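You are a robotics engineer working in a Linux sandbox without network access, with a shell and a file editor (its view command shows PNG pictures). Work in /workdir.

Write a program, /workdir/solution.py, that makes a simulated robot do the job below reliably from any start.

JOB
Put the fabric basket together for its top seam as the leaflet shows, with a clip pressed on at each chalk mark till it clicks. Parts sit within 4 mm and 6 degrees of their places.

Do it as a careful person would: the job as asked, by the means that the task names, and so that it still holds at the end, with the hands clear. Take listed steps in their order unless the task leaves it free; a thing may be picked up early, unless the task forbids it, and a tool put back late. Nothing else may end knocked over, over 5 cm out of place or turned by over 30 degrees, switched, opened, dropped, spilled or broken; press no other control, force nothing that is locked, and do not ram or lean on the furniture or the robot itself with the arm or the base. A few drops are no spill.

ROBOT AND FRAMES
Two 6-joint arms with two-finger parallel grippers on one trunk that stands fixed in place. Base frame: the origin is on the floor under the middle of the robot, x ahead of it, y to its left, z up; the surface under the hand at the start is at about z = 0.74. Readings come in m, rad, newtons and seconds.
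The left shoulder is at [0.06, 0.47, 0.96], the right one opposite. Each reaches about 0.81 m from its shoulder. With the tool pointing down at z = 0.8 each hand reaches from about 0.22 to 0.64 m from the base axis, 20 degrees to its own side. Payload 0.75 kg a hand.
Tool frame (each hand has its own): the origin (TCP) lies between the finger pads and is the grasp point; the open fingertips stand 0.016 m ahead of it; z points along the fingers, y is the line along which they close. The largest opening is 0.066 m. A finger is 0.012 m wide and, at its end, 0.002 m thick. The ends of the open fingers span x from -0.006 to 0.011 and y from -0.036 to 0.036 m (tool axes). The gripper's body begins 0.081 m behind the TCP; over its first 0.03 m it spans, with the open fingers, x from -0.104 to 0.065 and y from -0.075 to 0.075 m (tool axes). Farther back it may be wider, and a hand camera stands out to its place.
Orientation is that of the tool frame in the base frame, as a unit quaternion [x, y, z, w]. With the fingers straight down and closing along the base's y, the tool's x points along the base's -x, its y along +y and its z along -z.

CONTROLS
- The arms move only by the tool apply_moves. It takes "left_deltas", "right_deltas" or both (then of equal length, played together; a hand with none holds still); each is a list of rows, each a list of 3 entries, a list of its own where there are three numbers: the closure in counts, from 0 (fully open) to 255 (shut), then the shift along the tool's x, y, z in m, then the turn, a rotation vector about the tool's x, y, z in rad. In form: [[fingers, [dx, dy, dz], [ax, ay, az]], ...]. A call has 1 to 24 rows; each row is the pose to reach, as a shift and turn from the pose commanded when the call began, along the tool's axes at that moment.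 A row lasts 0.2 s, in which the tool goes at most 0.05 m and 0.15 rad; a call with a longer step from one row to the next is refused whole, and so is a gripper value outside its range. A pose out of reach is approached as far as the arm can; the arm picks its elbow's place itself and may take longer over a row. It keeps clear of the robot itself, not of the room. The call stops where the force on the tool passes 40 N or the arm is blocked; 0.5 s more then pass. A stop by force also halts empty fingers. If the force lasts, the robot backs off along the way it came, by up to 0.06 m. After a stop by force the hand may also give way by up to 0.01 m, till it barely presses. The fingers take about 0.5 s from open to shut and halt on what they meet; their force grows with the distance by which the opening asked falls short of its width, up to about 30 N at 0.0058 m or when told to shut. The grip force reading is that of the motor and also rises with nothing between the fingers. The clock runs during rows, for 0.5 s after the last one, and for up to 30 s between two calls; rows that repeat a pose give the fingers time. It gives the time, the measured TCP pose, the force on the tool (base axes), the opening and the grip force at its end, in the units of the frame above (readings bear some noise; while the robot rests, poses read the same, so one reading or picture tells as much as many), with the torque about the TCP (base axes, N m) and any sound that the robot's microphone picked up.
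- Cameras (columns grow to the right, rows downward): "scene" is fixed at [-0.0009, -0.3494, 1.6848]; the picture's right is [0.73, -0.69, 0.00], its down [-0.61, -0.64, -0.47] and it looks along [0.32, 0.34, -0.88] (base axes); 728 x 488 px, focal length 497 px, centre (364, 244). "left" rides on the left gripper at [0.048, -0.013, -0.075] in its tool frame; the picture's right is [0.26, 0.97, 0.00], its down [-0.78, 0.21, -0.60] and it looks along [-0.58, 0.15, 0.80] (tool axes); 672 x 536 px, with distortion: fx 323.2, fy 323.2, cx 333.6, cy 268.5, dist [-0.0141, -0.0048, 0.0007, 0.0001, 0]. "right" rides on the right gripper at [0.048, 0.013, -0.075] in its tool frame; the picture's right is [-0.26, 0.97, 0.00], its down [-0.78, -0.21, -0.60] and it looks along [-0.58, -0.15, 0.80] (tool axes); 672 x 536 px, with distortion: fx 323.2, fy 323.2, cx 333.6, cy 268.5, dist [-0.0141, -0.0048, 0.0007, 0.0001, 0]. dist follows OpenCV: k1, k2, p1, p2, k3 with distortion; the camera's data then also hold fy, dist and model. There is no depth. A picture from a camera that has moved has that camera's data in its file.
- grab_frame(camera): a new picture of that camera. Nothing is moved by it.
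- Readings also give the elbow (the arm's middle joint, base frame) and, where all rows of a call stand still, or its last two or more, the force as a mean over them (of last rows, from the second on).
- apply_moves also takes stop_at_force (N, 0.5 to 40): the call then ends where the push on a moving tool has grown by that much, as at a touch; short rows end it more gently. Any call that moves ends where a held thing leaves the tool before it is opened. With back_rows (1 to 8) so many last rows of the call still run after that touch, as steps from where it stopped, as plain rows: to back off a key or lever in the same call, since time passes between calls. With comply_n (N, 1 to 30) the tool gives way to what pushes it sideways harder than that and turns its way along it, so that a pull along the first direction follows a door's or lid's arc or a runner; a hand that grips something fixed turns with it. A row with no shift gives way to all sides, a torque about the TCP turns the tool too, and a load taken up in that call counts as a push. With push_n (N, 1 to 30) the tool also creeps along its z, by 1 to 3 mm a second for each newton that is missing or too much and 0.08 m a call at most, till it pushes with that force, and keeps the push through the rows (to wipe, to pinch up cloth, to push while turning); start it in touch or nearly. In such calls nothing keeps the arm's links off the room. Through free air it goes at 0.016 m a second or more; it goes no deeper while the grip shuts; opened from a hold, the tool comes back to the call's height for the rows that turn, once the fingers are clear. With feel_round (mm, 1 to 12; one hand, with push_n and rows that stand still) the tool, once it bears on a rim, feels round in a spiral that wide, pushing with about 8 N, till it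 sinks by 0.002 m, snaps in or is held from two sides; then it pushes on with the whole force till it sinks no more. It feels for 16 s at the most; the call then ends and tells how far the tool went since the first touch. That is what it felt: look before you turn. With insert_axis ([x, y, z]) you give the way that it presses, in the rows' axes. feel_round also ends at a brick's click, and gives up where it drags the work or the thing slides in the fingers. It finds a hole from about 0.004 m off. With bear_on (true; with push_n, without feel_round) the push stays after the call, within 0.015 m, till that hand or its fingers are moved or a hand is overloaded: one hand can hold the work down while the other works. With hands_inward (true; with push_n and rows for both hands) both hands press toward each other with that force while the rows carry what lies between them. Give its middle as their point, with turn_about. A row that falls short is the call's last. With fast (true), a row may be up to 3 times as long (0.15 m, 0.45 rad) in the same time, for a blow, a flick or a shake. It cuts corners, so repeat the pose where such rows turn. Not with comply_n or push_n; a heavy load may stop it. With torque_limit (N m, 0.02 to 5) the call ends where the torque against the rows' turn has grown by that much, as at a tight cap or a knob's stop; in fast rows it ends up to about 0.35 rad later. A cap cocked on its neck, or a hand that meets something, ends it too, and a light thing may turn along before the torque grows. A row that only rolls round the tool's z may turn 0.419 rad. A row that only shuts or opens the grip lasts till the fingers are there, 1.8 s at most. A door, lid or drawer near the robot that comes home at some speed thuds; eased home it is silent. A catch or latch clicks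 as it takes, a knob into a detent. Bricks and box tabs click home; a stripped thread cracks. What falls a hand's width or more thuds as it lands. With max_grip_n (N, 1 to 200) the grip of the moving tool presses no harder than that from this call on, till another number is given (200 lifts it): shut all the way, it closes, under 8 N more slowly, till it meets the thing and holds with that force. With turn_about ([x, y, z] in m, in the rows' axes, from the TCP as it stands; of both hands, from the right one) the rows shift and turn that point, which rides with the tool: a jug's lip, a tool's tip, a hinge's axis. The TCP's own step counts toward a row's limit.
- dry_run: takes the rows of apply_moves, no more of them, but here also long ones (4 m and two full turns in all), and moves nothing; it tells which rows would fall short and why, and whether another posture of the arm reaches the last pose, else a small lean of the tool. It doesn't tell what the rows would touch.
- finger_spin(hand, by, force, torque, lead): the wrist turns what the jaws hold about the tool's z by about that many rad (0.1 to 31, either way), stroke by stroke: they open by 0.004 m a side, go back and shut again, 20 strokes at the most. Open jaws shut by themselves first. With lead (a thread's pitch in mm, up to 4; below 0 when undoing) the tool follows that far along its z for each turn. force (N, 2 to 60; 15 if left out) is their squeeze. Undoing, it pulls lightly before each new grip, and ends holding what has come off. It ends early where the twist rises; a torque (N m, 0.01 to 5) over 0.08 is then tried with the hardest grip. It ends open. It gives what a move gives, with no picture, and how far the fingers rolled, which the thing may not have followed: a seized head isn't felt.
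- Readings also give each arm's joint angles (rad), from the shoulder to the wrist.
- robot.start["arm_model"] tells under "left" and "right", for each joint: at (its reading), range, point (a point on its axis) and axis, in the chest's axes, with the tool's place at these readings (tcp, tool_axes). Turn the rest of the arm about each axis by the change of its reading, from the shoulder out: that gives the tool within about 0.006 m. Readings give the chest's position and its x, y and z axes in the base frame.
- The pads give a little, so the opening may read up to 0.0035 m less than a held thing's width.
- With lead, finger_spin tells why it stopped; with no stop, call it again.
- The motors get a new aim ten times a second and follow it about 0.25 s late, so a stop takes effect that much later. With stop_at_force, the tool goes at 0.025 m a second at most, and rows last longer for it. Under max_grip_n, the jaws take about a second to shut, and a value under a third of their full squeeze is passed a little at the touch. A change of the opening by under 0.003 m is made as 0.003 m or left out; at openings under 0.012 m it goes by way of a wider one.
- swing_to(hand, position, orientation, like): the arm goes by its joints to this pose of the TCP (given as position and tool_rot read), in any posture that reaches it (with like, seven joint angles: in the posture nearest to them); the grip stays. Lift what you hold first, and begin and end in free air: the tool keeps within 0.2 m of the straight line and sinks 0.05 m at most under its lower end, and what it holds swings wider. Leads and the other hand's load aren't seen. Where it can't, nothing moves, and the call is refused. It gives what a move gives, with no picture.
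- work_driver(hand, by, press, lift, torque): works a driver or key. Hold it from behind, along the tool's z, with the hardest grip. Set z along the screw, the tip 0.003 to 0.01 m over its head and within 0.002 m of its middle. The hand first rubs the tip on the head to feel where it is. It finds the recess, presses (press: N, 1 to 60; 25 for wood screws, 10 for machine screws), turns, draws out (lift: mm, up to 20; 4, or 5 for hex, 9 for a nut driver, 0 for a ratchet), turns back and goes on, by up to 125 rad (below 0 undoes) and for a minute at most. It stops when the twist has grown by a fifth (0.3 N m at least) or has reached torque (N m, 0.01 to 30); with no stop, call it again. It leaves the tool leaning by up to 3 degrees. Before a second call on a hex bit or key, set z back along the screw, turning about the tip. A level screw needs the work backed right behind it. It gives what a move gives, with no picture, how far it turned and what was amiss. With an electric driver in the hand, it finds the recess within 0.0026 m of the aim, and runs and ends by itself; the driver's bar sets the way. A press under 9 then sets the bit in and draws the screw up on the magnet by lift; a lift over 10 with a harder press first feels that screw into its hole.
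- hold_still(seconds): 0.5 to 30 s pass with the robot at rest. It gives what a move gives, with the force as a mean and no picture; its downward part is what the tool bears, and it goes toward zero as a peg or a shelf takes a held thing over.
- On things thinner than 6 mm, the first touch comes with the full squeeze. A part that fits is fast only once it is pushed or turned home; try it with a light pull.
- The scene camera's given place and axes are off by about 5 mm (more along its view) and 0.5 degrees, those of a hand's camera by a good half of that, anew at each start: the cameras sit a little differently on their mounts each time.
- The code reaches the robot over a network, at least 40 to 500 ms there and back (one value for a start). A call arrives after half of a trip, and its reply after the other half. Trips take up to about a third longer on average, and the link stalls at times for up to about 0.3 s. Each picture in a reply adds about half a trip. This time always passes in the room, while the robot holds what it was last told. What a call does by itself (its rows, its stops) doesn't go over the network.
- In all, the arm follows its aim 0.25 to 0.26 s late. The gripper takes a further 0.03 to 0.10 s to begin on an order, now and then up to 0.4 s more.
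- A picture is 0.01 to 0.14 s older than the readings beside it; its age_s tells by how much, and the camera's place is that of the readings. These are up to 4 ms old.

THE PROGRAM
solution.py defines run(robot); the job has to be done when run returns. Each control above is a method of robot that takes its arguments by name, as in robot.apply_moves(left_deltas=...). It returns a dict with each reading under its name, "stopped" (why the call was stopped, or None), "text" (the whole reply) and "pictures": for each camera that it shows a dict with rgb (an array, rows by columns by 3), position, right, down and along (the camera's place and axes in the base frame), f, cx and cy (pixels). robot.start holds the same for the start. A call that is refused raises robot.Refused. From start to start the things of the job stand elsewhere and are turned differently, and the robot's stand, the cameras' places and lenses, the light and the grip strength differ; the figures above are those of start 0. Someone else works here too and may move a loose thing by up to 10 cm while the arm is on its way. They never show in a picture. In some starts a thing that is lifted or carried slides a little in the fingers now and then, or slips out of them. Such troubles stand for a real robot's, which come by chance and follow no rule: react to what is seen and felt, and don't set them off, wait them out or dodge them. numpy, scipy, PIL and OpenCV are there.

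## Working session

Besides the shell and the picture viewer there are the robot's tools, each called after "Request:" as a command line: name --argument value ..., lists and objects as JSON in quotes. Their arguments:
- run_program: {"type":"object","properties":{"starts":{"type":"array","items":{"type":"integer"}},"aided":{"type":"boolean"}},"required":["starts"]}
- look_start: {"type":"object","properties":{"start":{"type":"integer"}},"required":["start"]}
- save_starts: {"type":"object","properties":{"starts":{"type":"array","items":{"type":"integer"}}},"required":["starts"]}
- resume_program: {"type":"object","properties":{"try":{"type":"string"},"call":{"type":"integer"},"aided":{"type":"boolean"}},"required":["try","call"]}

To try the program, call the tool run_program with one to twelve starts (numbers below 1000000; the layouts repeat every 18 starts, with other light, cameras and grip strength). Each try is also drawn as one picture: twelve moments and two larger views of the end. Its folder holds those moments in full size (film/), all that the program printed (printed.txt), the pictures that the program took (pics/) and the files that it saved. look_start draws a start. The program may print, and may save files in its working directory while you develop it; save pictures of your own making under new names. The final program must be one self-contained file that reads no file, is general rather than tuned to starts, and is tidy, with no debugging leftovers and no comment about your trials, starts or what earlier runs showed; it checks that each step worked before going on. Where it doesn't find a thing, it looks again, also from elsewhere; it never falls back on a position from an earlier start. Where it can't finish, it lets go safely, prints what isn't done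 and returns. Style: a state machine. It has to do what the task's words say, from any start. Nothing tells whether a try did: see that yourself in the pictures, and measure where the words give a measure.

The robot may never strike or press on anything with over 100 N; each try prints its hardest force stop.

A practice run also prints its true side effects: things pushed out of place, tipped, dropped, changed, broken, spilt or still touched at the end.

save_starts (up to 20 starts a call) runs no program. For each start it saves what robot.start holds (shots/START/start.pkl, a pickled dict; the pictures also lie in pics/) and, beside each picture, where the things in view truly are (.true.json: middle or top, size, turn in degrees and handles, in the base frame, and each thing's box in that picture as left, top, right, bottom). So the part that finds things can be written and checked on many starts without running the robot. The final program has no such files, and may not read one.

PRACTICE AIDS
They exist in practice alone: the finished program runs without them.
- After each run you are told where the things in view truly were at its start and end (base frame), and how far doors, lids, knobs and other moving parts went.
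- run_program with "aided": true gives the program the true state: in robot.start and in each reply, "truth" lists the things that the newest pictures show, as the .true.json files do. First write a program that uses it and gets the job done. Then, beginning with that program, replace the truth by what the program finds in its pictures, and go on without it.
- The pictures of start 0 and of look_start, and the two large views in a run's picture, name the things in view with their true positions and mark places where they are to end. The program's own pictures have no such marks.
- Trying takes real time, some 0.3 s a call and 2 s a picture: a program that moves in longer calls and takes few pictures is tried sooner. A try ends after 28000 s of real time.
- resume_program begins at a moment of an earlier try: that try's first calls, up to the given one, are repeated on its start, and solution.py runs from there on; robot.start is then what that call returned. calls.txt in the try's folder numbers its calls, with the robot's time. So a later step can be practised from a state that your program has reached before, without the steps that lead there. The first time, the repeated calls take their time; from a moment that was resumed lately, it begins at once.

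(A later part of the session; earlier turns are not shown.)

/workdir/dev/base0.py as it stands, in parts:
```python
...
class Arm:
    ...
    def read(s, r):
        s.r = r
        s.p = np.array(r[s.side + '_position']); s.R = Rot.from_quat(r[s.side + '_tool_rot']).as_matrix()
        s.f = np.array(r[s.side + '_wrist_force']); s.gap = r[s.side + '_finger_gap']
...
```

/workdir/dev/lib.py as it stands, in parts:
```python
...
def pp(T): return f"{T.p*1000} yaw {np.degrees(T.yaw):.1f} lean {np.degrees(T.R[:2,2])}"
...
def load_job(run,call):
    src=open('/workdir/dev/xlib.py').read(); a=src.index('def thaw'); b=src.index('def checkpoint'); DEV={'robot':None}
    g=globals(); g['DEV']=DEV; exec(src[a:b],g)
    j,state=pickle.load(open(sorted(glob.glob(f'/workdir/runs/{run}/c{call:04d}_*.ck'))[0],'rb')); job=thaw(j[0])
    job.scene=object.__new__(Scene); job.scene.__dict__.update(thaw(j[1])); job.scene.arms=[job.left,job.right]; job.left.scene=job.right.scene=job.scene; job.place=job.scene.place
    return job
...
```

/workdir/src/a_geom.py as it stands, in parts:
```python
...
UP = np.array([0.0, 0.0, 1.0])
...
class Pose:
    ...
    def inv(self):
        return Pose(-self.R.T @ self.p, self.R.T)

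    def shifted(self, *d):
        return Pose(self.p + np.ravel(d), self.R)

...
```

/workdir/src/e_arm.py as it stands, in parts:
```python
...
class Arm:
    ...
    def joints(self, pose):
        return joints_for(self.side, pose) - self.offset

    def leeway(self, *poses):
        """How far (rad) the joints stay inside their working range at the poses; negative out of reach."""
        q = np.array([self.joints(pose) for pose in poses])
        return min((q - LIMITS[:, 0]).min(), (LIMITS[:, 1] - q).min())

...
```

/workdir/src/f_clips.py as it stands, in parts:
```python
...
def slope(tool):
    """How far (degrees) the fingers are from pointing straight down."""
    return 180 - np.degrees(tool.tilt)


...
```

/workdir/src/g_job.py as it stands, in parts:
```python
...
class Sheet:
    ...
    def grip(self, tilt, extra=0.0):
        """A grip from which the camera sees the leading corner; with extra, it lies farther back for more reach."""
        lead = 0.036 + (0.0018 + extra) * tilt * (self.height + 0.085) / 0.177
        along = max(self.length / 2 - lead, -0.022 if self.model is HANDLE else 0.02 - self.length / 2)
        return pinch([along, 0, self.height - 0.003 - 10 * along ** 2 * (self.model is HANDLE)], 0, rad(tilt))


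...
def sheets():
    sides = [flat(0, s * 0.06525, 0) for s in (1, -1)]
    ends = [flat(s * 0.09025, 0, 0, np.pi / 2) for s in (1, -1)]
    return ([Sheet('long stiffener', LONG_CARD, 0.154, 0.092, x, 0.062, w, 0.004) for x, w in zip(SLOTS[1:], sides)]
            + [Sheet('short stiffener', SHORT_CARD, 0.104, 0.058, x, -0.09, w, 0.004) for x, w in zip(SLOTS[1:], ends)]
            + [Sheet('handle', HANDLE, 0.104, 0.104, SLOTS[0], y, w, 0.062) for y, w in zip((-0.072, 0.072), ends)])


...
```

```bash
cd /workdir && cat src/e_arm.py; cat dev/l.sh; cat dev/lib.py; tail -n 70 runs/065_start7368/log.txt | cut -c1-200
```

```text
# ---------------------------------------------------------------- the arms

SHOULDER = {'left': np.array([0.06, 0.47, 0.96]), 'right': np.array([0.06, -0.47, 0.96])}
SENSE = {'left': np.array([-1, 1, 1, -1, 1, -1]), 'right': np.ones(6)}  # the robot's sign for each joint
FLANGE = np.array([[0, 0, 1], [0, 1, 0], [-1, 0, 0.0]])
UPPER, ELBOW_OFFSET, FOREARM, HAND = 0.3, 0.0596, 0.3, 0.1997
LIMITS = np.array([[-2.9, 2.9], [-1.7, 1.15], [0.55, 3.0], [-2.0, 2.0], [0.3, 2.12], [-2.96, 2.96]])
STICKING = np.array([0.0026, 0.0102, 0.0078, 0.004, 0.0037, 0.003])  # rad that an aim must lead a joint to move it
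STIFFNESS = np.array([300, 300, 300, 100, 100, 100])  # N m / rad


def joints_for(side, pose):
    """The six joint angles for a tool pose; a pose too far away gives a stretched elbow."""
    w = pose.p - HAND * pose.R[:, 2] - SHOULDER[side]
    swing, r = np.arctan2(w[1], w[0]), np.hypot(w[0], w[1])
    link, kink = np.hypot(ELBOW_OFFSET, UPPER), np.arctan2(ELBOW_OFFSET, UPPER)
    bend = np.arccos(np.clip((w @ w - link ** 2 - FOREARM ** 2) / (2 * link * FOREARM), -1, 1))
    lift = np.arctan2(r, w[2]) - np.arctan2(FOREARM * np.sin(bend), link + FOREARM * np.cos(bend)) - kink
    M = (rz(swing) @ ry(lift + bend + kink - np.pi / 2)).T @ pose.R @ FLANGE.T
    return np.array([swing, lift, bend + kink, np.arctan2(M[1, 0], -M[2, 0]),
                     np.arccos(np.clip(M[0, 0], -1, 1)), np.arctan2(M[0, 1], M[0, 2])])


def pose_at(side, q):
    upper, fore = rz(q[0]) @ ry(q[1]), rz(q[0]) @ ry(q[1] + q[2] - np.pi / 2)
    R = fore @ rx(q[3]) @ ry(q[4]) @ rx(q[5]) @ FLANGE
    return Pose(SHOULDER[side] + upper @ [ELBOW_OFFSET, 0, UPPER] + FOREARM * fore[:, 0] + HAND * R[:, 2], R)


class Setback(Exception):
    """A step didn't work out."""


class Blocked(Setback):
    """A move was out of reach or was stopped on its way."""


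class Astray(Setback):
    """The basket isn't seen where it stood."""


class Arm:
    """One arm. Poses are true ones: the joints' offsets are learned from what its camera sees."""

    def __init__(self, robot, side, scene):
        self.robot, self.side, self.scene = robot, side, scene
        self.offset = np.zeros(6)
        self.mount, self.glimpses, self.sightings = None, [], []
        self.grip, self.gentle, self.load, self.held, self.heard = 0, False, None, None, ''
        self.take(robot.start)
        self.restart()
        self.balance = white_balance(robot.start['pictures'][side], side)
        self.learn_mount(robot.start['pictures'][side])

    def call(self, control, **arguments):
        try:
            return getattr(self.robot, control)(**arguments)
        except self.robot.Refused as refusal:
            self.want = self.aim - self.bias
            raise Blocked(str(refusal)) from refusal

    def take(self, reply):
        read = Pose(reply[self.side + '_position'], Rotation.from_quat(reply[self.side + '_tool_rot']).as_matrix())
        self.q = joints_for(self.side, read)
        self.gap = reply[self.side + '_finger_gap']
        self.force = np.array(reply[self.side + '_wrist_force'])
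        self.heard += str(reply.get('heard') or '')

    def restart(self):
        """Takes the measured joints as the commanded ones."""
        self.want, self.aim = self.q.copy(), self.q.copy()
        self.way, self.bias, self.biases = np.zeros(6), np.zeros(6), []

    @property
    def now(self):
        return pose_at(self.side, self.q + self.offset)

    @property
    def goal(self):
        return pose_at(self.side, self.want + self.offset)

    def joints(self, pose):
        return joints_for(self.side, pose) - self.offset

    def leeway(self, *poses):
        """How far (rad) the joints stay inside their working range at the poses; negative out of reach."""
        q = np.array([self.joints(pose) for pose in poses])
        return min((q - LIMITS[:, 0]).min(), (LIMITS[:, 1] - q).min())

    def room(self, pose, obstacles):
        """The room to spare around the hand, the elbow and the load, which may droop."""
        q = self.joints(pose)
        elbow = SHOULDER[self.side] + rz(q[0]) @ ry(q[1]) @ [0, 0, UPPER]
        carried = pose.inv()(elbow + 0.035 * np.vstack([np.eye(3), -np.eye(3)]))
        if self.load:
            load = self.held(self.load.P[::len(self.load.P) // 150 + 1])
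            carried = np.vstack([carried, load - 0.2 * np.outer(np.linalg.norm(load, axis=1), pose.R[2])])
        return clearance(pose, round(self.gap, 3), obstacles, carried)

    # ------------------------------------------------------------ moving

    def aims_for(self, path):
        """The aims that make the joints follow a path: each leads its joint by the friction's share."""
        aims = []
        for q in path:
            self.way = np.clip(self.way + (q - self.want) / 0.001, -1, 1)
            self.want = q
            aims.append(q + self.bias + STICKING * self.way)
        return aims

    def send(self, aims, **options):
        """Plays joint aims, one a row; steps that are too long for a row are split."""
        path, last = [], self.aim
        for q in aims:
            far, angle = pose_at(self.side, last).apart(pose_at(self.side, q))
            n = int(max(far / 0.045, angle / 0.135, np.abs(q - last).max() / 0.2)) + 1
            path += [last + (q - last) * (i + 1) / n for i in range(n)]
            last = q
        for first in range(0, len(path), 24):
            part = path[first:first + 24]
            back = pose_at(self.side, self.aim).inv()
            steps = [back * pose_at(self.side, q) for q in part]
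            rows = [[self.grip, s.p.tolist(), turn_of(s.R).tolist()] for s in steps]
            reply = self.call('apply_moves', **{self.side + '_deltas': rows}, **options)
            self.take(reply)
            DEV.setdefault('moves', []).append((DEV['robot'].n, self.side, np.array([self.aim] + part), self.q, self.force, self.grip, self.want))  #D
            self.aim = part[-1]
            if reply['stopped']:
                self.restart()
                raise Blocked(reply['stopped'])
            if 'out of reach' in reply['text'] or np.abs(self.q - self.aim).max() > 0.1:
                self.restart()
                self.swing(self.raised(self.goal, self.goal.p[2] + 0.02))
                raise Blocked('the arm has fallen short')

    def swing(self, pose):
        """Goes to a pose by the joints. This also sets the commanded pose anew, and bends the elbow the usual way."""
        self.restart()
        q = self.joints(pose)
        read = pose_at(self.side, q)
        self.take(self.call('swing_to', hand=self.side, position=read.p.tolist(),
                            orientation=Rotation.from_matrix(read.R).as_quat().tolist(),
                            like=np.insert(q * SENSE[self.side], 2, 0).tolist()))
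        self.want = self.aim = q

    def straight(self, start, pose, step):
        if self.leeway(pose) < min(-0.05, self.leeway(start)):
            raise Blocked('out of reach')
        far, angle = start.apart(pose)
        n = int(max(far, 0.25 * angle) / step) + 1
        return [self.joints(start.toward(pose, (i + 1) / n)) for i in range(n)]

    def line(self, *poses, step=0.02, **options):
        """Straight moves through the poses, with at most `step` metres a row."""
        path = sum((self.straight(a, b, step) for a, b in zip((self.goal,) + poses, poses)), [])
        self.send(self.aims_for(path), **options)

    def raised(self, pose, height):
        """The pose at a height or above it, drawn toward the shoulder where reach demands it."""
        high = pose.shifted(0, 0, max(0, height - pose.p[2]))
        inward = unit((SHOULDER[self.side] - pose.p) * [1, 1, 0])
        need = min(0, self.leeway(pose))
        options = (high.shifted(inward * d) for d in np.arange(0, 0.2, 0.005))
        return max(options, key=lambda p: min(need, self.leeway(p)))

    def rise(self, by, step=0.008):
        self.line(self.raised(self.goal, self.goal.p[2] + by), step=step)

    def travel(self, pose, step=0.035):
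        """Up to the lowest height that is free, across by the joints and down again."""
        start, obstacles = self.goal, self.scene.obstacles(self)
        for height in np.arange(min(start.p[2], pose.p[2]), 1.07, 0.015):
            ends = self.raised(start, height), self.raised(pose, height)
            a, b = self.joints(ends[0]), self.joints(ends[1])
            n = int(max(ends[0].apart(ends[1])[0], 0.27 * np.abs(a - b).max()) / step) + 1
            across = [a + (b - a) * i / n for i in range(n + 1)]
            if all(self.room(pose_at(self.side, q + self.offset), obstacles) > 0.015 for q in across):
                break
        up, down = self.straight(start, ends[0], step), self.straight(ends[1], pose, step)
        aims = self.aims_for(up)
        if self.biases:
            self.bias = min(self.biases, key=lambda known: np.abs(known[0] - down[-1]) @ [2, 2, 2, 1, 1, 0.3])[1]
        self.send(aims + self.aims_for(across[1:] + down))

    def arrive(self, pose, point=(0, 0, 0), within=0.001, weights=np.diag([1, 1, 0.6]), rise=0.02, tries=3):
        """Comes down onto a pose by a short stroke, which friction lets repeat well, till `point` is on its place."""
        q, top = self.joints(pose), self.raised(pose, pose.p[2] + rise)
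        onward = np.where(self.joints(pose.shifted(0, 0, -0.01)) - q > -0.0005, 1, -1)
        run_up = onward * np.array([0.005, 0.003, 0.005, 0.008, 0.006, 0.012])
        shoulder = np.eye(6)[1] * (onward[1] > 0) * np.clip(0.024 - (q - self.joints(top))[1], 0, 0.024)
        stroke = [self.joints(top.toward(pose, s)) - (1 - s) * run_up - (1 - s) ** 2 * shoulder
                  for s in (0, 0.22, 0.45, 0.67, 0.86, 1)]
        for gain in [0.85] + [0.55] * (tries - 1):
            self.send(self.aims_for(self.straight(self.goal, top, 0.02)[:-1] + stroke[:1] + stroke))
            now = self.now
            miss, twist = pose(point) - now(point), turn_of(pose.R @ now.R.T)
            log('      stroke', (weights @ miss) * 1000, twist * 1000)  #D
            there = np.linalg.norm(weights @ miss) < within and np.linalg.norm(twist) < 0.009
            if there or (miss[2] < -0.007 and self.force[2] > 9):
                break
            twist *= ramp(np.linalg.norm(twist), 0.002, 0.008)
            self.bias = self.bias + gain * (self.joints(pose.turned(turn(twist), pose(point)).shifted(miss)) - q)
        self.biases = [(q, self.bias)] + self.biases[:40]
        if np.linalg.norm(miss) > 0.006:
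            self.bias, self.biases = np.zeros(6), []
            raise Blocked('something is in the way')

    def sink(self, *poses, step=0.002, **options):
        """Goes down through the poses; a setback if the load stays behind."""
        self.line(*poses, step=step, **options)
        log('      sink', (self.now.p - self.goal.p) * 1000, turn_of(self.now.R @ self.goal.R.T) * 1000, self.force)  #D
        if self.now.apart(self.goal)[0] > 0.003 and self.force[2] > 5.5:
            raise Blocked('it does not go in')

    def press(self, *newtons):
        """Pushes straight down with one force after the other, a row each."""
        q = self.want + self.offset
        drop = np.array([self.goal.p[2] - pose_at(self.side, q + 1e-4 * e).p[2] for e in np.eye(6)])
        rest, = self.aims_for([self.want])
        self.send([rest + force * drop / 1e-4 / STIFFNESS for force in newtons])

    def fingers(self, gap):
        """Sets the opening; fingers that are hemmed in from outside draw back, so that they lift nothing."""
        grip = int(round(255 * (1 - gap / OPEN)))
        if gap > 0:
            self.load = self.held = None
        if grip != self.grip:
            self.grip = grip
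            self.send([self.aim] * 2, **({'max_grip_n': 200} if self.gentle else {}))
            self.gentle = False
            if self.gap < gap - 0.002:
                log('  HEMMED', gap, self.gap)  #D
                self.fingers(max(self.gap - 0.004, 0))

    def close_on(self, thickness):
        """Shuts the fingers in small steps, so that they don't knock what they meet."""
        gaps = np.r_[thickness + np.array([0.0101, 0.0067, 0.0033, 0]), 0, 0]
        rows = [[int(round(255 * (1 - gap / OPEN))), [0, 0, 0], [0, 0, 0]] for gap in gaps]
        self.grip = 255
        self.take(self.call('apply_moves', **{self.side + '_deltas': rows}))

    def squeeze(self, newtons):
        """Limits the grip's force till the fingers move next."""
        self.gentle = True
        self.send([self.aim] * 2, max_grip_n=newtons)

    @property
    def holding(self):
        return self.load is not None and self.gap > 0.0006

    # ------------------------------------------------------------ looking

    def look(self):
        picture = self.call('grab_frame', camera=self.side)['pictures'][self.side]
        if self.gap > 0.064 and len(self.glimpses) < 7:
            self.learn_mount(picture)
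        shot = Shot(picture, self.now * self.mount, self.balance)
        shot.q = self.q
        hide_fingers(shot, self.now, self.gap)
        return shot

    @property
    def calibrated(self):
        return len(self.sightings) > 2

    def learn_mount(self, picture):
        """In the mean of several pictures the room is blurred, while the open fingers stay sharp."""
        self.glimpses.append(picture['rgb'])
        self.mount = find_mount(dict(picture, rgb=np.mean(self.glimpses, 0, np.float32)), self.side)
        log('  mount', self.side, (self.mount.p - camera_mount(self.side).p) * 1000)  #D

    def learn(self, shot, pose, level, height, name):
        """Refits the joints' offsets to all sightings of upright things, which stood still under one name."""
        seen = shot.camera.inv() * pose * Pose([0, 0, height])
        self.sightings.append((name, level + height, shot.q, seen))

        def misses(offset):
            groups = {}
            for key, z, q, seen in self.sightings:
                groups.setdefault(key, []).append((pose_at(self.side, q + offset) * self.mount * seen, z))
            out = [offset / 0.025]
            for group in groups.values():
                yaw = group[0][0].yaw
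                v = np.array([np.r_[T.p - [0, 0, z], T.R[:2, 2], wrap(T.yaw - yaw, np.pi)] for T, z in group])
                v -= np.median(v, 0) * [1, 1, 0, 0, 0, 1]
                out.append((v / [0.001, 0.001, 0.001, 0.007, 0.007, 0.004]).ravel())
            return np.concatenate(out)

        self.offset = least_squares(misses, self.offset, loss='soft_l1', x_scale=0.01, max_nfev=15).x
        shot.camera = pose_at(self.side, shot.q + self.offset) * self.mount
        return shot.camera * seen * Pose([0, 0, -height])

    def view(self, point, distance, yaw, slant):
        """The tool pose that shows a point in the free part of the picture, looking along yaw, slant from upright."""
        R = rz(yaw) @ ry(rad(25) - slant) @ DOWN
        sight = unit(self.mount.R @ [0, -0.2, 1])
        return Pose(point - R @ (self.mount.p + distance * sight), R)

    def look_at(self, point, distance, swing=0.0, slant=25, screens=()):
        """Looks at a point past some screens, swung (degrees) from the shoulder's line of sight if there is room."""
        outward, obstacles = np.arctan2(*(point - SHOULDER[self.side])[1::-1]), self.scene.obstacles(self)
        changes = [(a, b, c) for a in range(-180, 180, 20) for b in range(-25, 40, 5) for c in (1, 1.25, 1.6)]
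        for a, b, c in sorted(changes, key=lambda x: np.hypot(x[0] / 2, x[1]) + 45 * (x[2] - 1)):
            pose = self.view(point, distance * c, outward + rad(swing + a), rad(slant + b))
            sight = np.linspace(point, pose(self.mount.p), 20)[2:]
            if any(model.depth_in(place.inv()(sight)).max() > -0.004 for model, place in screens):
                continue
            if self.leeway(pose, pose.shifted(0, 0, 0.02)) > 0.08 and self.room(pose, obstacles) > 0.018:
                self.travel(pose)
                return self.look()
        raise Blocked('there is no place to look from')
#!/bin/bash
# l.sh RUN A B [grep -v pattern]
awk -v a=$2 -v b=$3 '{n=substr($1,2)+0} n>=a && n<=b' /workdir/runs/$1/log.txt | grep -v "${4:-stroke}" | sed 's/  */ /g; s/\[ /[/g' | cut -c1-${W:-150}
import json, glob, pickle, sys, os, time
for _f in sorted(glob.glob('/workdir/src/*.py')): exec(compile(open(_f).read(), _f, 'exec'))
np.set_printoptions(precision=2, suppress=True, linewidth=220)
sys.path.insert(0,'/workdir/dev')
from mont import mont
def load(f):
    p = json.load(open(f.replace('.png', '.json'))); p['rgb'] = cv2.imread(f)[:, :, ::-1].copy(); return p
def draw(shot, fit, k=2, crop=True, pad=25):
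    im = cv2.resize(shot.rgb[:, :, ::-1].astype(np.uint8), None, fx=k, fy=k, interpolation=cv2.INTER_CUBIC)
    fits = fit if isinstance(fit, list) else [fit]; allp=[]
    for f in fits:
        if not hasattr(f, 'debug'): continue
        now, goal, good = f.debug[:3]; allp.append(now)
        for a, g in zip(now, good):
            cv2.circle(im, tuple(((a + 0.5) * k * 16 - 8).astype(int).tolist()), 18, (0, 255, 0) if g else (255, 0, 255), -1, cv2.LINE_AA, 4)
    if crop and allp:
        now=np.vstack(allp); lo = np.maximum((now.min(0) - pad) * k, 0).astype(int); hi = ((now.max(0) + pad) * k).astype(int)
        im = im[lo[1]:hi[1], lo[0]:hi[0]]
    return im
def tile(ims, out='/workdir/v/a.png', cols=3, size=(620,500), rot=True):
    o=[]
    for i in ims:
        s=min(size[0]/i.shape[1],size[1]/i.shape[0]); o.append(cv2.resize(i,None,fx=s,fy=s,interpolation=cv2.INTER_AREA if s<1 else cv2.INTER_CUBIC))
    mont(o,out,cols,1.0,rot)
def things(s):
    T={}
    for c in ['scene','left','right']:
        for t in json.load(open(f'/workdir/shots/{s}/pics/000_{c}.true.json'))['things']: T[(t['name'],tuple(t['centre']))]=t
    return list(T.values())
def true_pose(t): return flat(t['centre'][0],t['centre'][1],t['foot_top_z'][0],rad(t['yaw']))
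def pp(T): return f"{T.p*1000} yaw {np.degrees(T.yaw):.1f} lean {np.degrees(T.R[:2,2])}"
def mounted(f, side, mt, gap=0.066):
    p=load(f); sh=Shot(p); tool=sh.camera*camera_mount(side).inv(); sh.camera=tool*mt; hide_fingers(sh,tool,gap); return sh
def best_fit(shot,model,T,prior=(0.015,)*3+(0.04,)*3,others=()):
    return fit_outline(shot,model,T,prior,(30,14,6),others=others)
def refine(make,x,steps,shots,its=3):
    x=np.array(x,float)
    def cost(x,keep=False):
        m=make(*x); c=[]
        for s in shots:
            f=fit_outline(s[0],m,s[1],(0.03,)*3+(0.1,)*3,reaches=())
            c.append(np.mean(np.minimum(f.debug[4]**2,2.5)))
            if keep: s[1]=f.pose
        return np.mean(c)
    cost(x,True); c0=cost(x,True); print(c0)
    for it in range(its):
        for i,st in enumerate(steps):
            if not st: continue
            e=np.eye(len(x))[i]*st; a,b=cost(x-e),cost(x+e); cur=a+b-2*c0
            t=np.clip((a-b)/(2*cur),-2,2) if cur>0 else np.sign(a-b)
            c=cost(x+t*e)
            if c<c0: x=x+t*e; c0=c
        c0=cost(x,True); print(x,c0,flush=True)
    return x
def undraw(f):
    d,P=pickle.load(open(f,'rb')); sh=Shot.__new__(Shot); sh.__dict__=d; sh.rgb,sh.free=[(cv2.imdecode(x,-1) if x.ndim==1 else x).astype(np.float32) for x in (sh.rgb,sh.free)]; sh.camera=Pose(*d['camera'])
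    return sh,[Pose(*p) for p in P]
def rectify(shot,T,xr,yr,z,k=16,plane='xy',grid=5):
    xs=np.arange(xr[0],xr[1],1/k); ys=np.arange(yr[1],yr[0],-1/k); X,Y=np.meshgrid(xs,ys); Z=np.full_like(X,z)
    P=np.stack({'xy':[X,Y,Z],'xz':[X,Z,Y],'yz':[Z,X,Y]}[plane],-1)/1000
    at=shot.project(T(P)).astype(np.float32)
    im=cv2.remap(shot.rgb[:,:,::-1].astype(np.uint8),at,None,cv2.INTER_CUBIC); im=((im/255.)**0.75*255).astype(np.uint8)
    for x in range(int(np.ceil(xr[0])),int(xr[1])):
        u=int((x-xr[0])*k); cv2.line(im,(u,0),(u,12 if x%grid==0 else 5),(0,255,255))
        if x%grid==0: cv2.putText(im,str(x),(u-10,26),0,0.4,(0,255,255)); 
    for y in range(int(np.ceil(yr[0])),int(yr[1])):
        v=int((yr[1]-y)*k); cv2.line(im,(0,v),(12 if y%grid==0 else 5,v),(0,255,255))
        if y%grid==0: cv2.putText(im,str(y),(14,v+4),0,0.4,(0,255,255))
    for x in range(int(np.ceil(xr[0])),int(xr[1])):
        for y in range(int(np.ceil(yr[0])),int(yr[1])):
            if x%grid==0 and y%grid==0: cv2.circle(im,(int((x-xr[0])*k),int((yr[1]-y)*k)),1,(0,255,255),-1)
    return im

OFF={'right':rad([0,-0.24,0.82,-1.88,0.15,-1.91]),'left':rad([0,0.2,-0.3,-1.4,-1.24,-0.45])}
def calibrated(f,gap=0.066):
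    side='left' if 'left' in f else 'right'
    mt=Pose(*pickle.load(open('/workdir/dev/mount.pkl','rb'))[0,side])
    sh=Shot(load(f)); tool=sh.camera*camera_mount(side).inv(); tool=pose_at(side,joints_for(side,tool)+OFF[side]); sh.camera=tool*mt; hide_fingers(sh,tool,gap); return sh

def log(*a): print(*a)
def pv(T): return f"{T.p*1000} rot {np.degrees(turn_of(T.R))}"
def scatter(x,y,c=None,title='',size=(420,300),xr=None,yr=None):
    im=np.full((size[1],size[0],3),255,np.uint8); xr=xr or (min(x),max(x)); yr=yr or (min(y),max(y))
    f=lambda a,b:(int(30+(a-xr[0])/(xr[1]-xr[0]+1e-12)*(size[0]-40)),int(size[1]-20-(b-yr[0])/(yr[1]-yr[0]+1e-12)*(size[1]-40)))
    for r,ax in ((xr,0),(yr,1)):
        st=10**np.floor(np.log10((r[1]-r[0])/2.5+1e-12)); st*=[k for k in (1,2,5,10) if (r[1]-r[0])/(st*k)<9][0]
        for v in np.arange(np.ceil(r[0]/st)*st,r[1],st):
            a,b=(f(v,yr[0]),f(v,yr[1])) if ax==0 else (f(xr[0],v),f(xr[1],v)); cv2.line(im,a,b,(120,)*3 if abs(v)<1e-9 else (225,)*3); cv2.putText(im,f'{v:g}'[:6],(a[0]-8,a[1]+14) if ax==0 else (0,a[1]+4),0,0.35,(0,0,0))
    c=np.zeros(len(x)) if c is None else np.array(c,float); col=cv2.applyColorMap((255*(c-c.min())/(np.ptp(c)+1e-12)).astype(np.uint8)[:,None],cv2.COLORMAP_JET)[:,0]
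    for a,b,k in zip(x,y,col): cv2.circle(im,f(a,b),2,(k*0.85).tolist(),-1)
    cv2.putText(im,title,(40,14),0,0.45,(0,0,0)); return im
def load_job(run,call):
    src=open('/workdir/dev/xlib.py').read(); a=src.index('def thaw'); b=src.index('def checkpoint'); DEV={'robot':None}
    g=globals(); g['DEV']=DEV; exec(src[a:b],g)
    j,state=pickle.load(open(sorted(glob.glob(f'/workdir/runs/{run}/c{call:04d}_*.ck'))[0],'rb')); job=thaw(j[0])
    job.scene=object.__new__(Scene); job.scene.__dict__.update(thaw(j[1])); job.scene.arms=[job.left,job.right]; job.left.scene=job.right.scene=job.scene; job.place=job.scene.place
    return job
def pv(T): return f"{T.p*1000} rot {np.degrees(turn_of(T.R))}"
[174]   in hand 1.00 22 [ 1.07 -0.23  0.36] rot [-0.14 -0.47  0.01]
[174]    miss [-2.43  0.75 23.24]
[175]       sink [0.03 0.6  0.81] [2.91 4.75 2.35] [-1.6 -0.4  3.3]
[180] STATE check_sheet t=383
[181] STATE take_sheet t=383
[183]   rack 0.85 101 [-1.94 -0.37 -0.33] rot [-0.03 -0.06  0.04]
[183]   sheet 0.80 93 [-0.1   0.21  1.39] rot [ 1.13 -0.02  0.09]
[187]       stroke [ 1.36  0.98 -0.96] [-1.   -4.49  4.54]
[188]       stroke [-0.51 -0.36  0.21] [ 4.44 -4.17  1.73]
[189]   grasp [-50.   0.  89.] rot [-171.67    0.    -54.13] [ 1.52  0.53 -3.47] rot [-0.34  0.08 -0.06] 0.0014
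[190]       lifted [-0.2   0.65 -7.92] [ 3.1  0.8 -4.5]
[190] STATE put_sheet t=404
[193]   basket 0.89 126 [ 0.62  1.36 -0.31] rot [ 0.02 -0.15  0.19]
[193]   in hand 1.00 80 [-19.86   0.08 -12.05] rot [ 0.02 13.47  0.29]
[193] STATE regrip_sheet t=411
[193] SETBACK in regrip_sheet: out of reach
[193] STATE recover t=411
[195] STATE put_sheet t=414
[197]   basket 0.93 141 [ 0.14  0.19 -0.98] rot [-0.06 -0.06 -0.1 ]
[197]   in hand 0.96 77 [-0.31  0.01 -0.55] rot [0.03 0.16 0.06]
[197] STATE regrip_sheet t=416
[197] SETBACK in regrip_sheet: out of reach
[197] STATE recover t=416
[198] STATE put_sheet t=419
[200]   basket 0.92 138 [ 0.55 -0.41 -0.8 ] rot [-0.08 -0.1   0.02]
[200]   in hand 0.96 77 [ 0.06 -0.02 -0.07] rot [-0.01 -0.02  0.02]
[200] STATE regrip_sheet t=421
[200] SETBACK in regrip_sheet: out of reach
[200] STATE recover t=421
[201] STATE find_basket t=423
[203]   locate shell 0 0.95 184 [ 437.47 -456.66  740.77] yaw -0.5 lean [-0.2   0.01]
[203] STATE put_sheet t=426
[205]   basket 0.92 135 [ 0.53 -0.25 -0.94] rot [ 0.03 -0.03  0.02]
[205]   in hand 0.95 76 [0.1  0.03 0.04] rot [ 0.03 -0.01 -0.01]
[205] STATE regrip_sheet t=429
[205] SETBACK in regrip_sheet: out of reach
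[205] STATE recover t=429
[206] STATE put_sheet t=432
[208]   basket 0.91 139 [-0.05 -0.11 -0.86] rot [-0.05 -0.11 -0.06]
[208]   in hand 0.94 75 [ 0.1  -0.02  0.05] rot [-0.02 -0.04  0.02]
[208] STATE regrip_sheet t=433
[208] SETBACK in regrip_sheet: out of reach
[208] STATE recover t=433
[209] STATE put_sheet t=436
[211]   basket 0.92 141 [ 0.27 -0.06 -0.91] rot [-0.05 -0.07  0.  ]
[211]   in hand 0.93 74 [-0.09 -0.01 -0.07] rot [-0.02  0.06  0.  ]
[211] STATE regrip_sheet t=437
[211] SETBACK in regrip_sheet: out of reach
[211] STATE recover t=437
[212] STATE find_basket t=440
[214]   locate shell 0 0.97 188 [ 438.18 -456.84  740.97] yaw -0.6 lean [-0.32  0.14]
[214] STATE put_sheet t=442
[216]   basket 0.92 141 [ 0.02 -0.16 -0.74] rot [ 0.01 -0.09  0.03]
[216]   in hand 0.96 80 [-2.11 -0.6  -2.14] rot [-0.    1.17 -0.43]
[216] STATE regrip_sheet t=446
[216] SETBACK in regrip_sheet: out of reach
[216] STATE recover t=446
[217] STATE put_sheet t=448
[219]   basket 0.91 133 [-0.15  0.09 -0.72] rot [ 0.02 -0.09  0.09]
[219]   in hand 0.96 79 [-0.75  0.04 -0.46] rot [ 0.01  0.39 -0.  ]
[219] STATE regrip_sheet t=450
[219] SETBACK in regrip_sheet: out of reach
[219] STATE recover t=450
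[220] STATE put_sheet t=452
[222]   basket 0.93 138 [-0.34 -0.06 -0.83] rot [-0.01 -0.14 -0.05]
[222]   in hand 0.95 78 [-0.02 -0.   -0.03] rot [-0.01  0.03 -0.  ]
[222] STATE regrip_sheet t=454
[222] SETBACK in regrip_sheet: out of reach
[222] STATE recover t=454
[228]    ## stopped in row 11 (right hand): the force on the tool changed by as much as was asked; the commanded pose now lies on the row's line, as far along as the tool got None
```

```bash
cd /workdir && cat src/g_job.py | sed -n 740,1010p
```

```text
        return sorted(filter(free, rack(list(table) + lanes)), key=cost)

    def rest_finder(self, obstacles, near):
        """A function that gives, for a grip and a stage, a pose in which the clip can be put down and taken on."""
        places, leeway = self.free_places(near), self.right.leeway
        has_way = lru_cache(None)(lambda tool: self.way_to(tool, obstacles))

        @lru_cache(None)
        def berths(stage, place):
            poses = [flat(*places[place], yaw) * ATTITUDES[STAGES[stage][0]] for yaw in rad(np.arange(0, 360, 15))]
            pairs = [(pose, pose * grip) for pose, grip in product(poses, onward_grips(stage))]
            return [(pose, onward) for pose, onward in pairs if leeway(onward) > 0.1]

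        def rest_for(hold, stage):
            flips = [flip for flip in FLIPS if can_rest(ATTITUDES[STAGES[stage][0]] * flip, hold)]
            for place in range(len(places) if flips else 0):
                options = [(leeway(pose * flip * hold, onward), pose * flip, onward)
                           for pose, onward in berths(stage, place) for flip in flips]
                for room, pose, onward in sorted(options, key=lambda option: -option[0]):
                    if room > 0.1 and has_way(onward) and self.way_to(pose * hold, obstacles):
                        return pose
            return None

        return rest_for

    def clip_plan(self, pose, spot, grips):
        """The grip that brings a loose clip nearest to being pressed on, and the pose from which the fingers close.

        A tight grip is put up with if it saves a stage, and the more readily once a clip has been put down.
        """
        arm, obstacles, plans = self.right, self.scene.obstacles(self.right, spot), {}
        rest_for = self.rest_finder(obstacles, spot)

        def cost(plan):
            hold, way = plan
            repeats = sum((np.array(tool.apart(pose * hold)) < [0.02, 0.4]).all() for tool in self.tried)
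            return (max(slope(pose * hold), slope(hold) - 7) + 100 * max(0, 0.15 - arm.leeway(pose * hold))
                    + np.dot([4000, 200], hold.apart(way)) + 15 * repeats - 300 * np.abs(hold.R[:2, 1]).max())

        for spare in (0, -0.003):
            ways = [(hold, self.way_to(pose * hold, obstacles, spare)) for hold in grips]
            plans[spare] = sorted(((hold, pose.inv() * way) for hold, way in ways if way), key=cost)

        def serves(hold, stage, spare):
            if stage < 0:
                return slope(hold) < 21 and self.seat_for(hold, obstacles, 0.003 + spare)
            return rest_for(hold, stage)

        tight = 500 if self.effort < 4 else 150
        for stage, spare in sorted(product(range(-1, len(STAGES)), plans), key=lambda x: x[0] - tight * x[1]):
            plan = next((p for p in plans[spare] if serves(p[0], stage, spare)), None)
            if plan:
                return plan
        return None

    def see_clip(self, spot):
        """Looks closely from two sides at the clip near a spot."""
        scene, rack = self.scene, self.place['rack']
        screens = [(BASKET_BULK, self.place['shell']), PLATE]
        shots = [self.right.look_at(spot, 0.15, swing + 30 * (self.setbacks % 3), 45, screens) for swing in (-40, 40)]
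        nearest = [min(green_spots(shot), key=lambda p: np.linalg.norm(p - spot), default=UP) for shot in shots]
        centre = np.mean([spot] + 2 * [p for p in nearest if np.linalg.norm(p - spot) < 0.03], 0)
        clip = match_clip(shots, centre, rack, screens + [(RACK, rack)])
        for shot in shots: draw(shot, [], 'clip')  #D
        log('  clip', clip.attitude, pp(clip.base), f'{clip.share:.2f}', (centre - spot) * 1000)  #D
        if clip.share < 0.6:
            scene.spots.pop()
            raise Setback('there is no clip at this spot')
        spot[:2] = clip.middle[:2]
        scene.spots[:] = [p for p in scene.spots if p is spot or np.linalg.norm(p - spot) > 0.018]
        return clip

    def take_clip(self):
        arm, scene = self.right, self.scene
        if not scene.spots:
            return 'find_clips'
        spot = scene.spots[0]
        scene.spots.append(scene.spots.pop(0))
        arm.fingers(OPEN)
        clip = self.see_clip(spot)
        plan, opening = self.clip_plan(clip.pose, spot, CLIP_GRIPS), AJAR
        if not plan and self.setbacks:
            plan, opening = self.clip_plan(clip.pose, spot, askew_grips(clip, scene.obstacles(arm, spot))), WIDE
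        if not plan:
            raise Setback('there is no room to take this clip')
        hold, way = plan
        log('  grip', pv(way), round(slope(clip.pose * hold)), round(slope(hold)))  #D
        self.tried.append(clip.pose * hold)
        above = (clip.pose * way).shifted(0, 0, 0.028)
        arm.fingers(opening)
        arm.travel(above.shifted(0, 0, 0.015))
        arm.arrive(above, FINGERTIP, 0.002, rise=0.015, tries=2)
        shot = arm.look()
        clip = pinpoint_clip(shot, clip, [(RACK, self.place['rack'])])
        log('  before', pp(clip.base), f'{clip.share:.2f}')  #D
        draw(shot, [], 'before')  #D
        if clip.share < 0.45:
            raise Setback('the clip is no longer there')
        width = 0.014 if abs(hold.R[0, 1]) > 0.9 else 0.012 if slope(hold) < 21 else 0.016
        self.grasp(arm, CLIP, clip.pose, way, width, 0.022, 0.0015, 0.002 + opening - AJAR)
        self.hold = hold * Pose((arm.held * hold).inv().p * [1, 0, 1])
        self.planned, arm.held = hold, self.hold.inv()
        scene.spots.pop()
        arm.rise(0.028, 0.006)
        return 'press_clip'

    def rest_clip(self):
        """Puts the clip down to grip it anew; at worst where it lay."""
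        arm, rest_for = self.right, self.rest_finder(self.scene.obstacles(self.right), self.source.p)
        rests = (rest_for(self.planned, stage) for stage in range(len(STAGES)))
        target = next(filter(None, rests), self.source * arm.held)
        log('  rest', pp(target), round(slope(target * arm.held.inv())))  #D
        arm.travel(target.shifted(0, 0, 0.025) * arm.held.inv())
        self.note_fall(CLIP, target)
        arm.arrive(target.shifted(0, 0, 0.005) * arm.held.inv(), arm.held.p, 0.0015)
        arm.line(target.shifted(0, 0, -0.0005) * arm.held.inv(), step=0.0015)
        log('      down', (arm.now.p - arm.goal.p) * 1000, arm.force)  #D
        roomy = (gap for gap in (0.032, 0.029, AJAR) if clearance(arm.now, gap, [(RACK, self.place['rack'])]) > 0)
        arm.fingers(max(next(roomy, 0.023), arm.gap + 0.007))
        if self.effort > 15:
            self.scene.spots.append(self.scene.spots.pop(0))
        arm.rise(0.035, 0.006)
        return 'take_clip' if self.scene.on_bench else 'choose_bench'

    def press_clip(self):
        """Lines the clip up over its mark and presses till it clicks; a grip that doesn't serve is changed first."""
        arm, scene = self.right, self.scene
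        seat = self.seat_for(arm.held.inv(), scene.obstacles(arm), -0.003)
        if not seat or self.failed == 'press_clip' and self.setbacks % 2 == 0:
            self.failed = None
            return 'rest_clip'

        def tool(height):
            return (self.place['shell'] * seat).shifted(0, 0, height) * arm.held.inv()

        arm.travel(tool(0.043))
        for slack in (1, 1, 1.2, 1.4, 1.6):
            shot = arm.look()
            fit = held_clip(shot, arm.now, self.hold.inv())
            log('  in hand', f'{fit.share:.2f}', fit.count, pv(self.hold * arm.now.inv() * fit.pose), 'tilt', round(np.degrees(fit.pose.tilt)), true_clip(fit.pose))  #D
            if fit.share < 0.5:
                draw(shot, [fit], 'lost')  #D
                raise Setback('the clip does not sit in the hand as it should')
            arm.held = arm.now.inv() * fit.pose
            basket = self.basket_in(shot, arm)
            self.place['shell'] = match_marks(shot, basket.pose, scene.seats)
            log('  marks', (basket.pose.inv() * self.place['shell']).p[0] * 1000)  #D
            draw(shot, [fit, basket], 'over')  #D
            miss = (self.place['shell'] * seat).inv() * arm.now * arm.held
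            log('   miss', pv(miss))  #D
            centred = (np.abs(miss.p - [0, 0, 0.023]) < slack * np.array([0.0013, 0.001, 0.003])).all()
            if centred and miss.apart(Pose())[1] < 0.04:
                break
            if miss.tilt > 0.25:
                return 'rest_clip'
            arm.arrive(tool(0.023), arm.held.p, 0.0008)
        else:
            raise Setback('the clip does not come over its mark')
        arm.heard = ''
        arm.sink(tool(0.012), step=0.003)
        for depth in (0.001, 0.003, 0.005):
            arm.line(tool(-depth), step=0.003)
            log('      down', (arm.now.p - arm.goal.p) * 1000, arm.force)  #D
            if arm.force[2] > 4.5:
                break
        if arm.now.p[2] - arm.goal.p[2] > 0.0075:
            raise Blocked('the clip does not go down over the wall')
        for force in (14, 21, 27):
            arm.press(0.6 * force, 0.85 * force, force, force)
            log('      press', force, (arm.now.p - arm.goal.p) * 1000, arm.force, arm.heard)  #D
            if 'snap' in arm.heard:
                break
        arm.press(0.5 * force, 0.2 * force, 0)
        if 'snap' not in arm.heard:
            raise Setback('the clip has not clicked')
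        scene.fitted.append((CLIP, scene.seats.pop(0)))
        arm.fingers(AJAR)
        arm.rise(0.035)
        return self.next_step()

    # ------------------------------------------------------------ states: setbacks and the end

    def recover(self):
        """Backs off and notes where a lost part fell; then the failed step is tried again, from its pick if need be."""
        for arm in self.scene.arms:
            if arm.load and not arm.holding:
                self.note_fall(arm.load, arm.now * arm.held)
            if not arm.holding:
                arm.fingers(max(AJAR, arm.gap))
            if arm.goal.p[2] < 1.0:
                arm.rise(0.03)
        if not any(arm.holding for arm in self.scene.arms) and self.failed in LOST:
            return LOST[self.failed]
        if self.failed == 'put_insert' and not self.astray and self.setbacks % 2 == 0:
            self.put_back(self.left)
            return 'take_insert'
        self.failed = AGAIN.get(self.failed, self.failed)
        return 'find_basket' if self.failed in NEEDS_BASKET and (self.astray or self.setbacks % 3 == 0) else self.failed

    def put_back(self, arm):
        """Sets the load down where it was gripped."""
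        arm.travel(arm.raised(self.source, self.source.p[2] + 0.04))
        with suppress(Blocked):
            arm.line(self.source, step=0.004, stop_at_force=12)
        arm.fingers(max(AJAR, arm.gap))
        self.withdraw(arm)

    def note_fall(self, model, pose):
        if model is CLIP:
            self.scene.spots.insert(0, np.r_[pose(CLIP_MIDDLE)[:2], TABLE + 0.021])
        for part in (LINING_PART, PAD_PART, BASKET_PART):
            if model is part.model:
                self.place[part.name] = upright(pose, part.level)

    def find_basket(self):
        self.park(self.left)
        self.locate(self.right, self.scene.basket, 0.3)
        if self.scene.inserts:
            self.place['shell'] = self.skew * self.place['shell']
            self.park(self.right)
        return self.failed

    def finish(self):
        for arm in self.scene.arms:
            arm.fingers(OPEN)
            self.park(arm)
        tell('clip', 'shell')  #D

    def give_up(self):
        """Puts back what a hand still holds, and gets the hands clear."""
        print('Not done:', ', '.join(self.scene.undone()) or 'parking the hands')
        for arm in self.scene.arms:
            with suppress(Setback):
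                if arm.holding:
                    self.put_back(arm)
            with suppress(Setback):
                arm.fingers(max(AJAR, arm.gap))
                self.withdraw(arm)
                self.park(arm)

    def advance(self, state):
        """Runs a state, and gives the next one."""
        self.effort += 1
        try:
            return getattr(self, state if self.setbacks < 9 and self.effort < 60 else 'give_up')()
        except Setback as trouble:
            print(f'Setback in {state}: {trouble}')
            log(f'SETBACK in {state}: {trouble}')  #D
            self.setbacks, self.astray = self.setbacks + 1, isinstance(trouble, Astray)
            if state not in ('recover', 'find_basket'):
                self.failed = state
            return 'recover'


# After a setback: the state to go back to with the part still in the hand, and the one if it has been lost.
AGAIN = {'lower_lining': 'put_insert', 'lower_pad': 'put_insert',
         'regrip_sheet': 'put_sheet', 'lower_sheet': 'put_sheet'}
LOST = {'put_insert': 'take_insert', 'lower_lining': 'check_insert', 'lower_pad': 'check_insert',
        'put_basket': 'take_basket', 'put_sheet': 'take_sheet', 'regrip_sheet': 'take_sheet',
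        'lower_sheet': 'check_sheet', 'rest_clip': 'take_clip', 'press_clip': 'take_clip'}
NEEDS_BASKET = ('put_insert', 'put_sheet', 'check_sheet', 'press_clip')


def run(robot):
    job, state = Job(robot), 'survey'
    job, state = dev_job(robot)  #D
    while state:
        checkpoint(job, state)  #D
        state = job.advance(state)
```

```bash
cd /workdir && cat > x/r1.py <<'E'
exec(open('/workdir/dev/lib.py').read())
import glob
print(sorted(glob.glob('runs/065_start7368/c019*.ck')))
pk=sorted(glob.glob('runs/065_start7368/c0193_*.ck'))
job=load_job('065_start7368',193)
arm=job.right; print(slope(arm.held), pp(job.place['shell']), pp(job.target), pp(arm.now*arm.held))
stand = job.place['shell'] * job.target.shifted(0.013 * UP - 0.6 * job.target.p)
for z in (0.12,0.1,0.09,0.08,0.06,0.04,0.02,0):
    T=stand.shifted(0,0,z)*arm.held.inv()
    print(z, round(arm.leeway(T),3), arm.joints(T), T.p)
print(arm.joints(arm.goal), arm.leeway(arm.goal))
hold=job.scene.sheets[0].grip(0)
print(arm.leeway(stand*hold), arm.joints(stand*hold))
for z in (0.1,0.12,0.13): print(arm.leeway(stand.shifted(0,0,z)*hold))
E
python3 x/r1.py; W=150 dev/l.sh 065_start7368 125 182 | head -60; grep -h "regrip" runs/06*/log.txt | grep STATE | wc -l; grep -l "STATE regrip" runs/06*/log.txt
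```

```text
['runs/065_start7368/c0190_put_sheet.ck', 'runs/065_start7368/c0193_recover.ck', 'runs/065_start7368/c0193_regrip_sheet.ck', 'runs/065_start7368/c0195_put_sheet.ck', 'runs/065_start7368/c0197_recover.ck', 'runs/065_start7368/c0197_regrip_sheet.ck', 'runs/065_start7368/c0198_put_sheet.ck']
48.39167385283511 [ 437.46 -457.03  739.69] yaw -0.4 lean [-0.15 -0.02] [  0.   -65.25   0.  ] yaw 180.0 lean [0. 0.] [ 459.47 -486.37  855.66] yaw 179.5 lean [-18.6    0.33]
0.12 -0.32 [-0.03  0.94  0.61 -0.07  2.44 -0.04] [ 0.49 -0.48  0.96]
0.1 -0.255 [-0.03  0.94  0.67 -0.07  2.38 -0.04] [ 0.49 -0.48  0.94]
0.09 -0.226 [-0.03  0.95  0.7  -0.07  2.35 -0.04] [ 0.49 -0.48  0.93]
0.08 -0.198 [-0.03  0.95  0.72 -0.07  2.32 -0.04] [ 0.49 -0.48  0.92]
0.06 -0.146 [-0.03  0.97  0.75 -0.07  2.27 -0.04] [ 0.49 -0.48  0.9 ]
0.04 -0.099 [-0.03  0.99  0.78 -0.07  2.22 -0.04] [ 0.49 -0.48  0.88]
0.02 -0.056 [-0.03  1.02  0.8  -0.07  2.18 -0.04] [ 0.49 -0.48  0.86]
0 -0.017 [-0.03  1.05  0.81 -0.07  2.14 -0.04] [ 0.49 -0.48  0.84]
[-0.03  0.61  1.1  -0.06  1.96 -0.04] 0.16436358274211882
0.5382088415969053 [-0.04  0.19  2.12 -0.06  0.84 -0.05]
0.8723526885777435
0.8809519217670643
0.8476925441305518
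[129] grasp [90.5 0. 90. ] rot [-102.8 102.8 39.46] [-0.31 -0.49 -0.95] rot [0.09 0.02 0.31] 0.0083
[130] STATE put_basket t=278
[133] in hand 0.53 25 [1.45 1.11 -1.18] rot [-0.48 -0.35 -0.26]
[134] down [-1.03 1.32 -0.97] [-1.8 1.4 11.3]
[139] locate shell 0 0.93 292 [436.26 -458.9 740.64] yaw -0.7 lean [-0.11 0.12]
[139] learn [435.88 -458.84 740.48] yaw -0.7 lean [-0.11 0.11] [-0.02 0.07 0.12 3.18 -0.49 1.19]
[141] locate shell 0 0.93 299 [434.82 -458.11 741.42] yaw -0.7 lean [0.09 0.07]
[141] learn [434.82 -458.11 741.23] yaw -0.8 lean [0.06 0.07] [-0.03 0.05 0.19 3.18 -0.58 1.21]
[144] locate shell 0 0.84 274 [435.11 -459.68 740.67] yaw -0.8 lean [-0.05 0.33]
[144] learn [435.32 -459.36 740.54] yaw -0.8 lean [-0.06 0.29] [-0.02 0.08 0.18 3.22 -0.6 1.14]
[144] STATE take_sheet t=311
[147] rack 0.96 97 [0.08 0.72 -1.74] rot [0.12 0.1 0.12]
[147] sheet 0.99 71 [-0.48 0.61 -0.82] rot [-0.19 0.02 -0.01]
[154] grasp [-11. 0. 89.] rot [-177.27 0. -31.26] [1.15 1.47 -3.46] rot [-0.28 -0.02 0.19] 0.0014
[155] lifted [-1.17 -1.73 -9.16] [2.4 0.7 -4.6]
[155] STATE put_sheet t=339
[158] basket 0.98 159 [1.73 1.25 -0.13] rot [0.14 -0.11 0.12]
[158] in hand 0.93 55 [-2.24 -0.55 -1.11] rot [-0.19 0.97 -0.1 ]
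[163] in hand 0.98 58 [-0.15 -0.04 0.05] rot [-0.03 0.06 0. ]
[163] gap 0.80 146 [0. 0. 0.]
[167] gap 0.92 24 [0.25 0.25 0. ]
[167] miss [3.42 0.19 -3.81]
[167] STATE lower_sheet t=362
[168] sink [0.27 -0.44 0.42] [5.08 -1.95 -0.25] [0.4 0.8 2.6]
[170] step 0.002 0 [0.29 0.26 0.71] [0.7 -0.2 2.3]
[171] step 0.002 0 [0.58 0.43 0.31] [1.4 0.8 2.6]
[172] step 0.002 0 [0.17 0.11 0.41] [3.4 -0.1 2.9]
[173] step 0.002 0 [0.55 0.49 0.82] [1.1 -0.8 3. ]
[174] gap 0.99 0 [0. 0. 0.]
[174] in hand 1.00 22 [1.07 -0.23 0.36] rot [-0.14 -0.47 0.01]
[174] miss [-2.43 0.75 23.24]
[175] sink [0.03 0.6 0.81] [2.91 4.75 2.35] [-1.6 -0.4 3.3]
[180] STATE check_sheet t=383
[181] STATE take_sheet t=383
12
runs/063_start7116/log.txt
runs/065_start7330/log.txt
runs/065_start7349/log.txt
runs/065_start7368/log.txt
```

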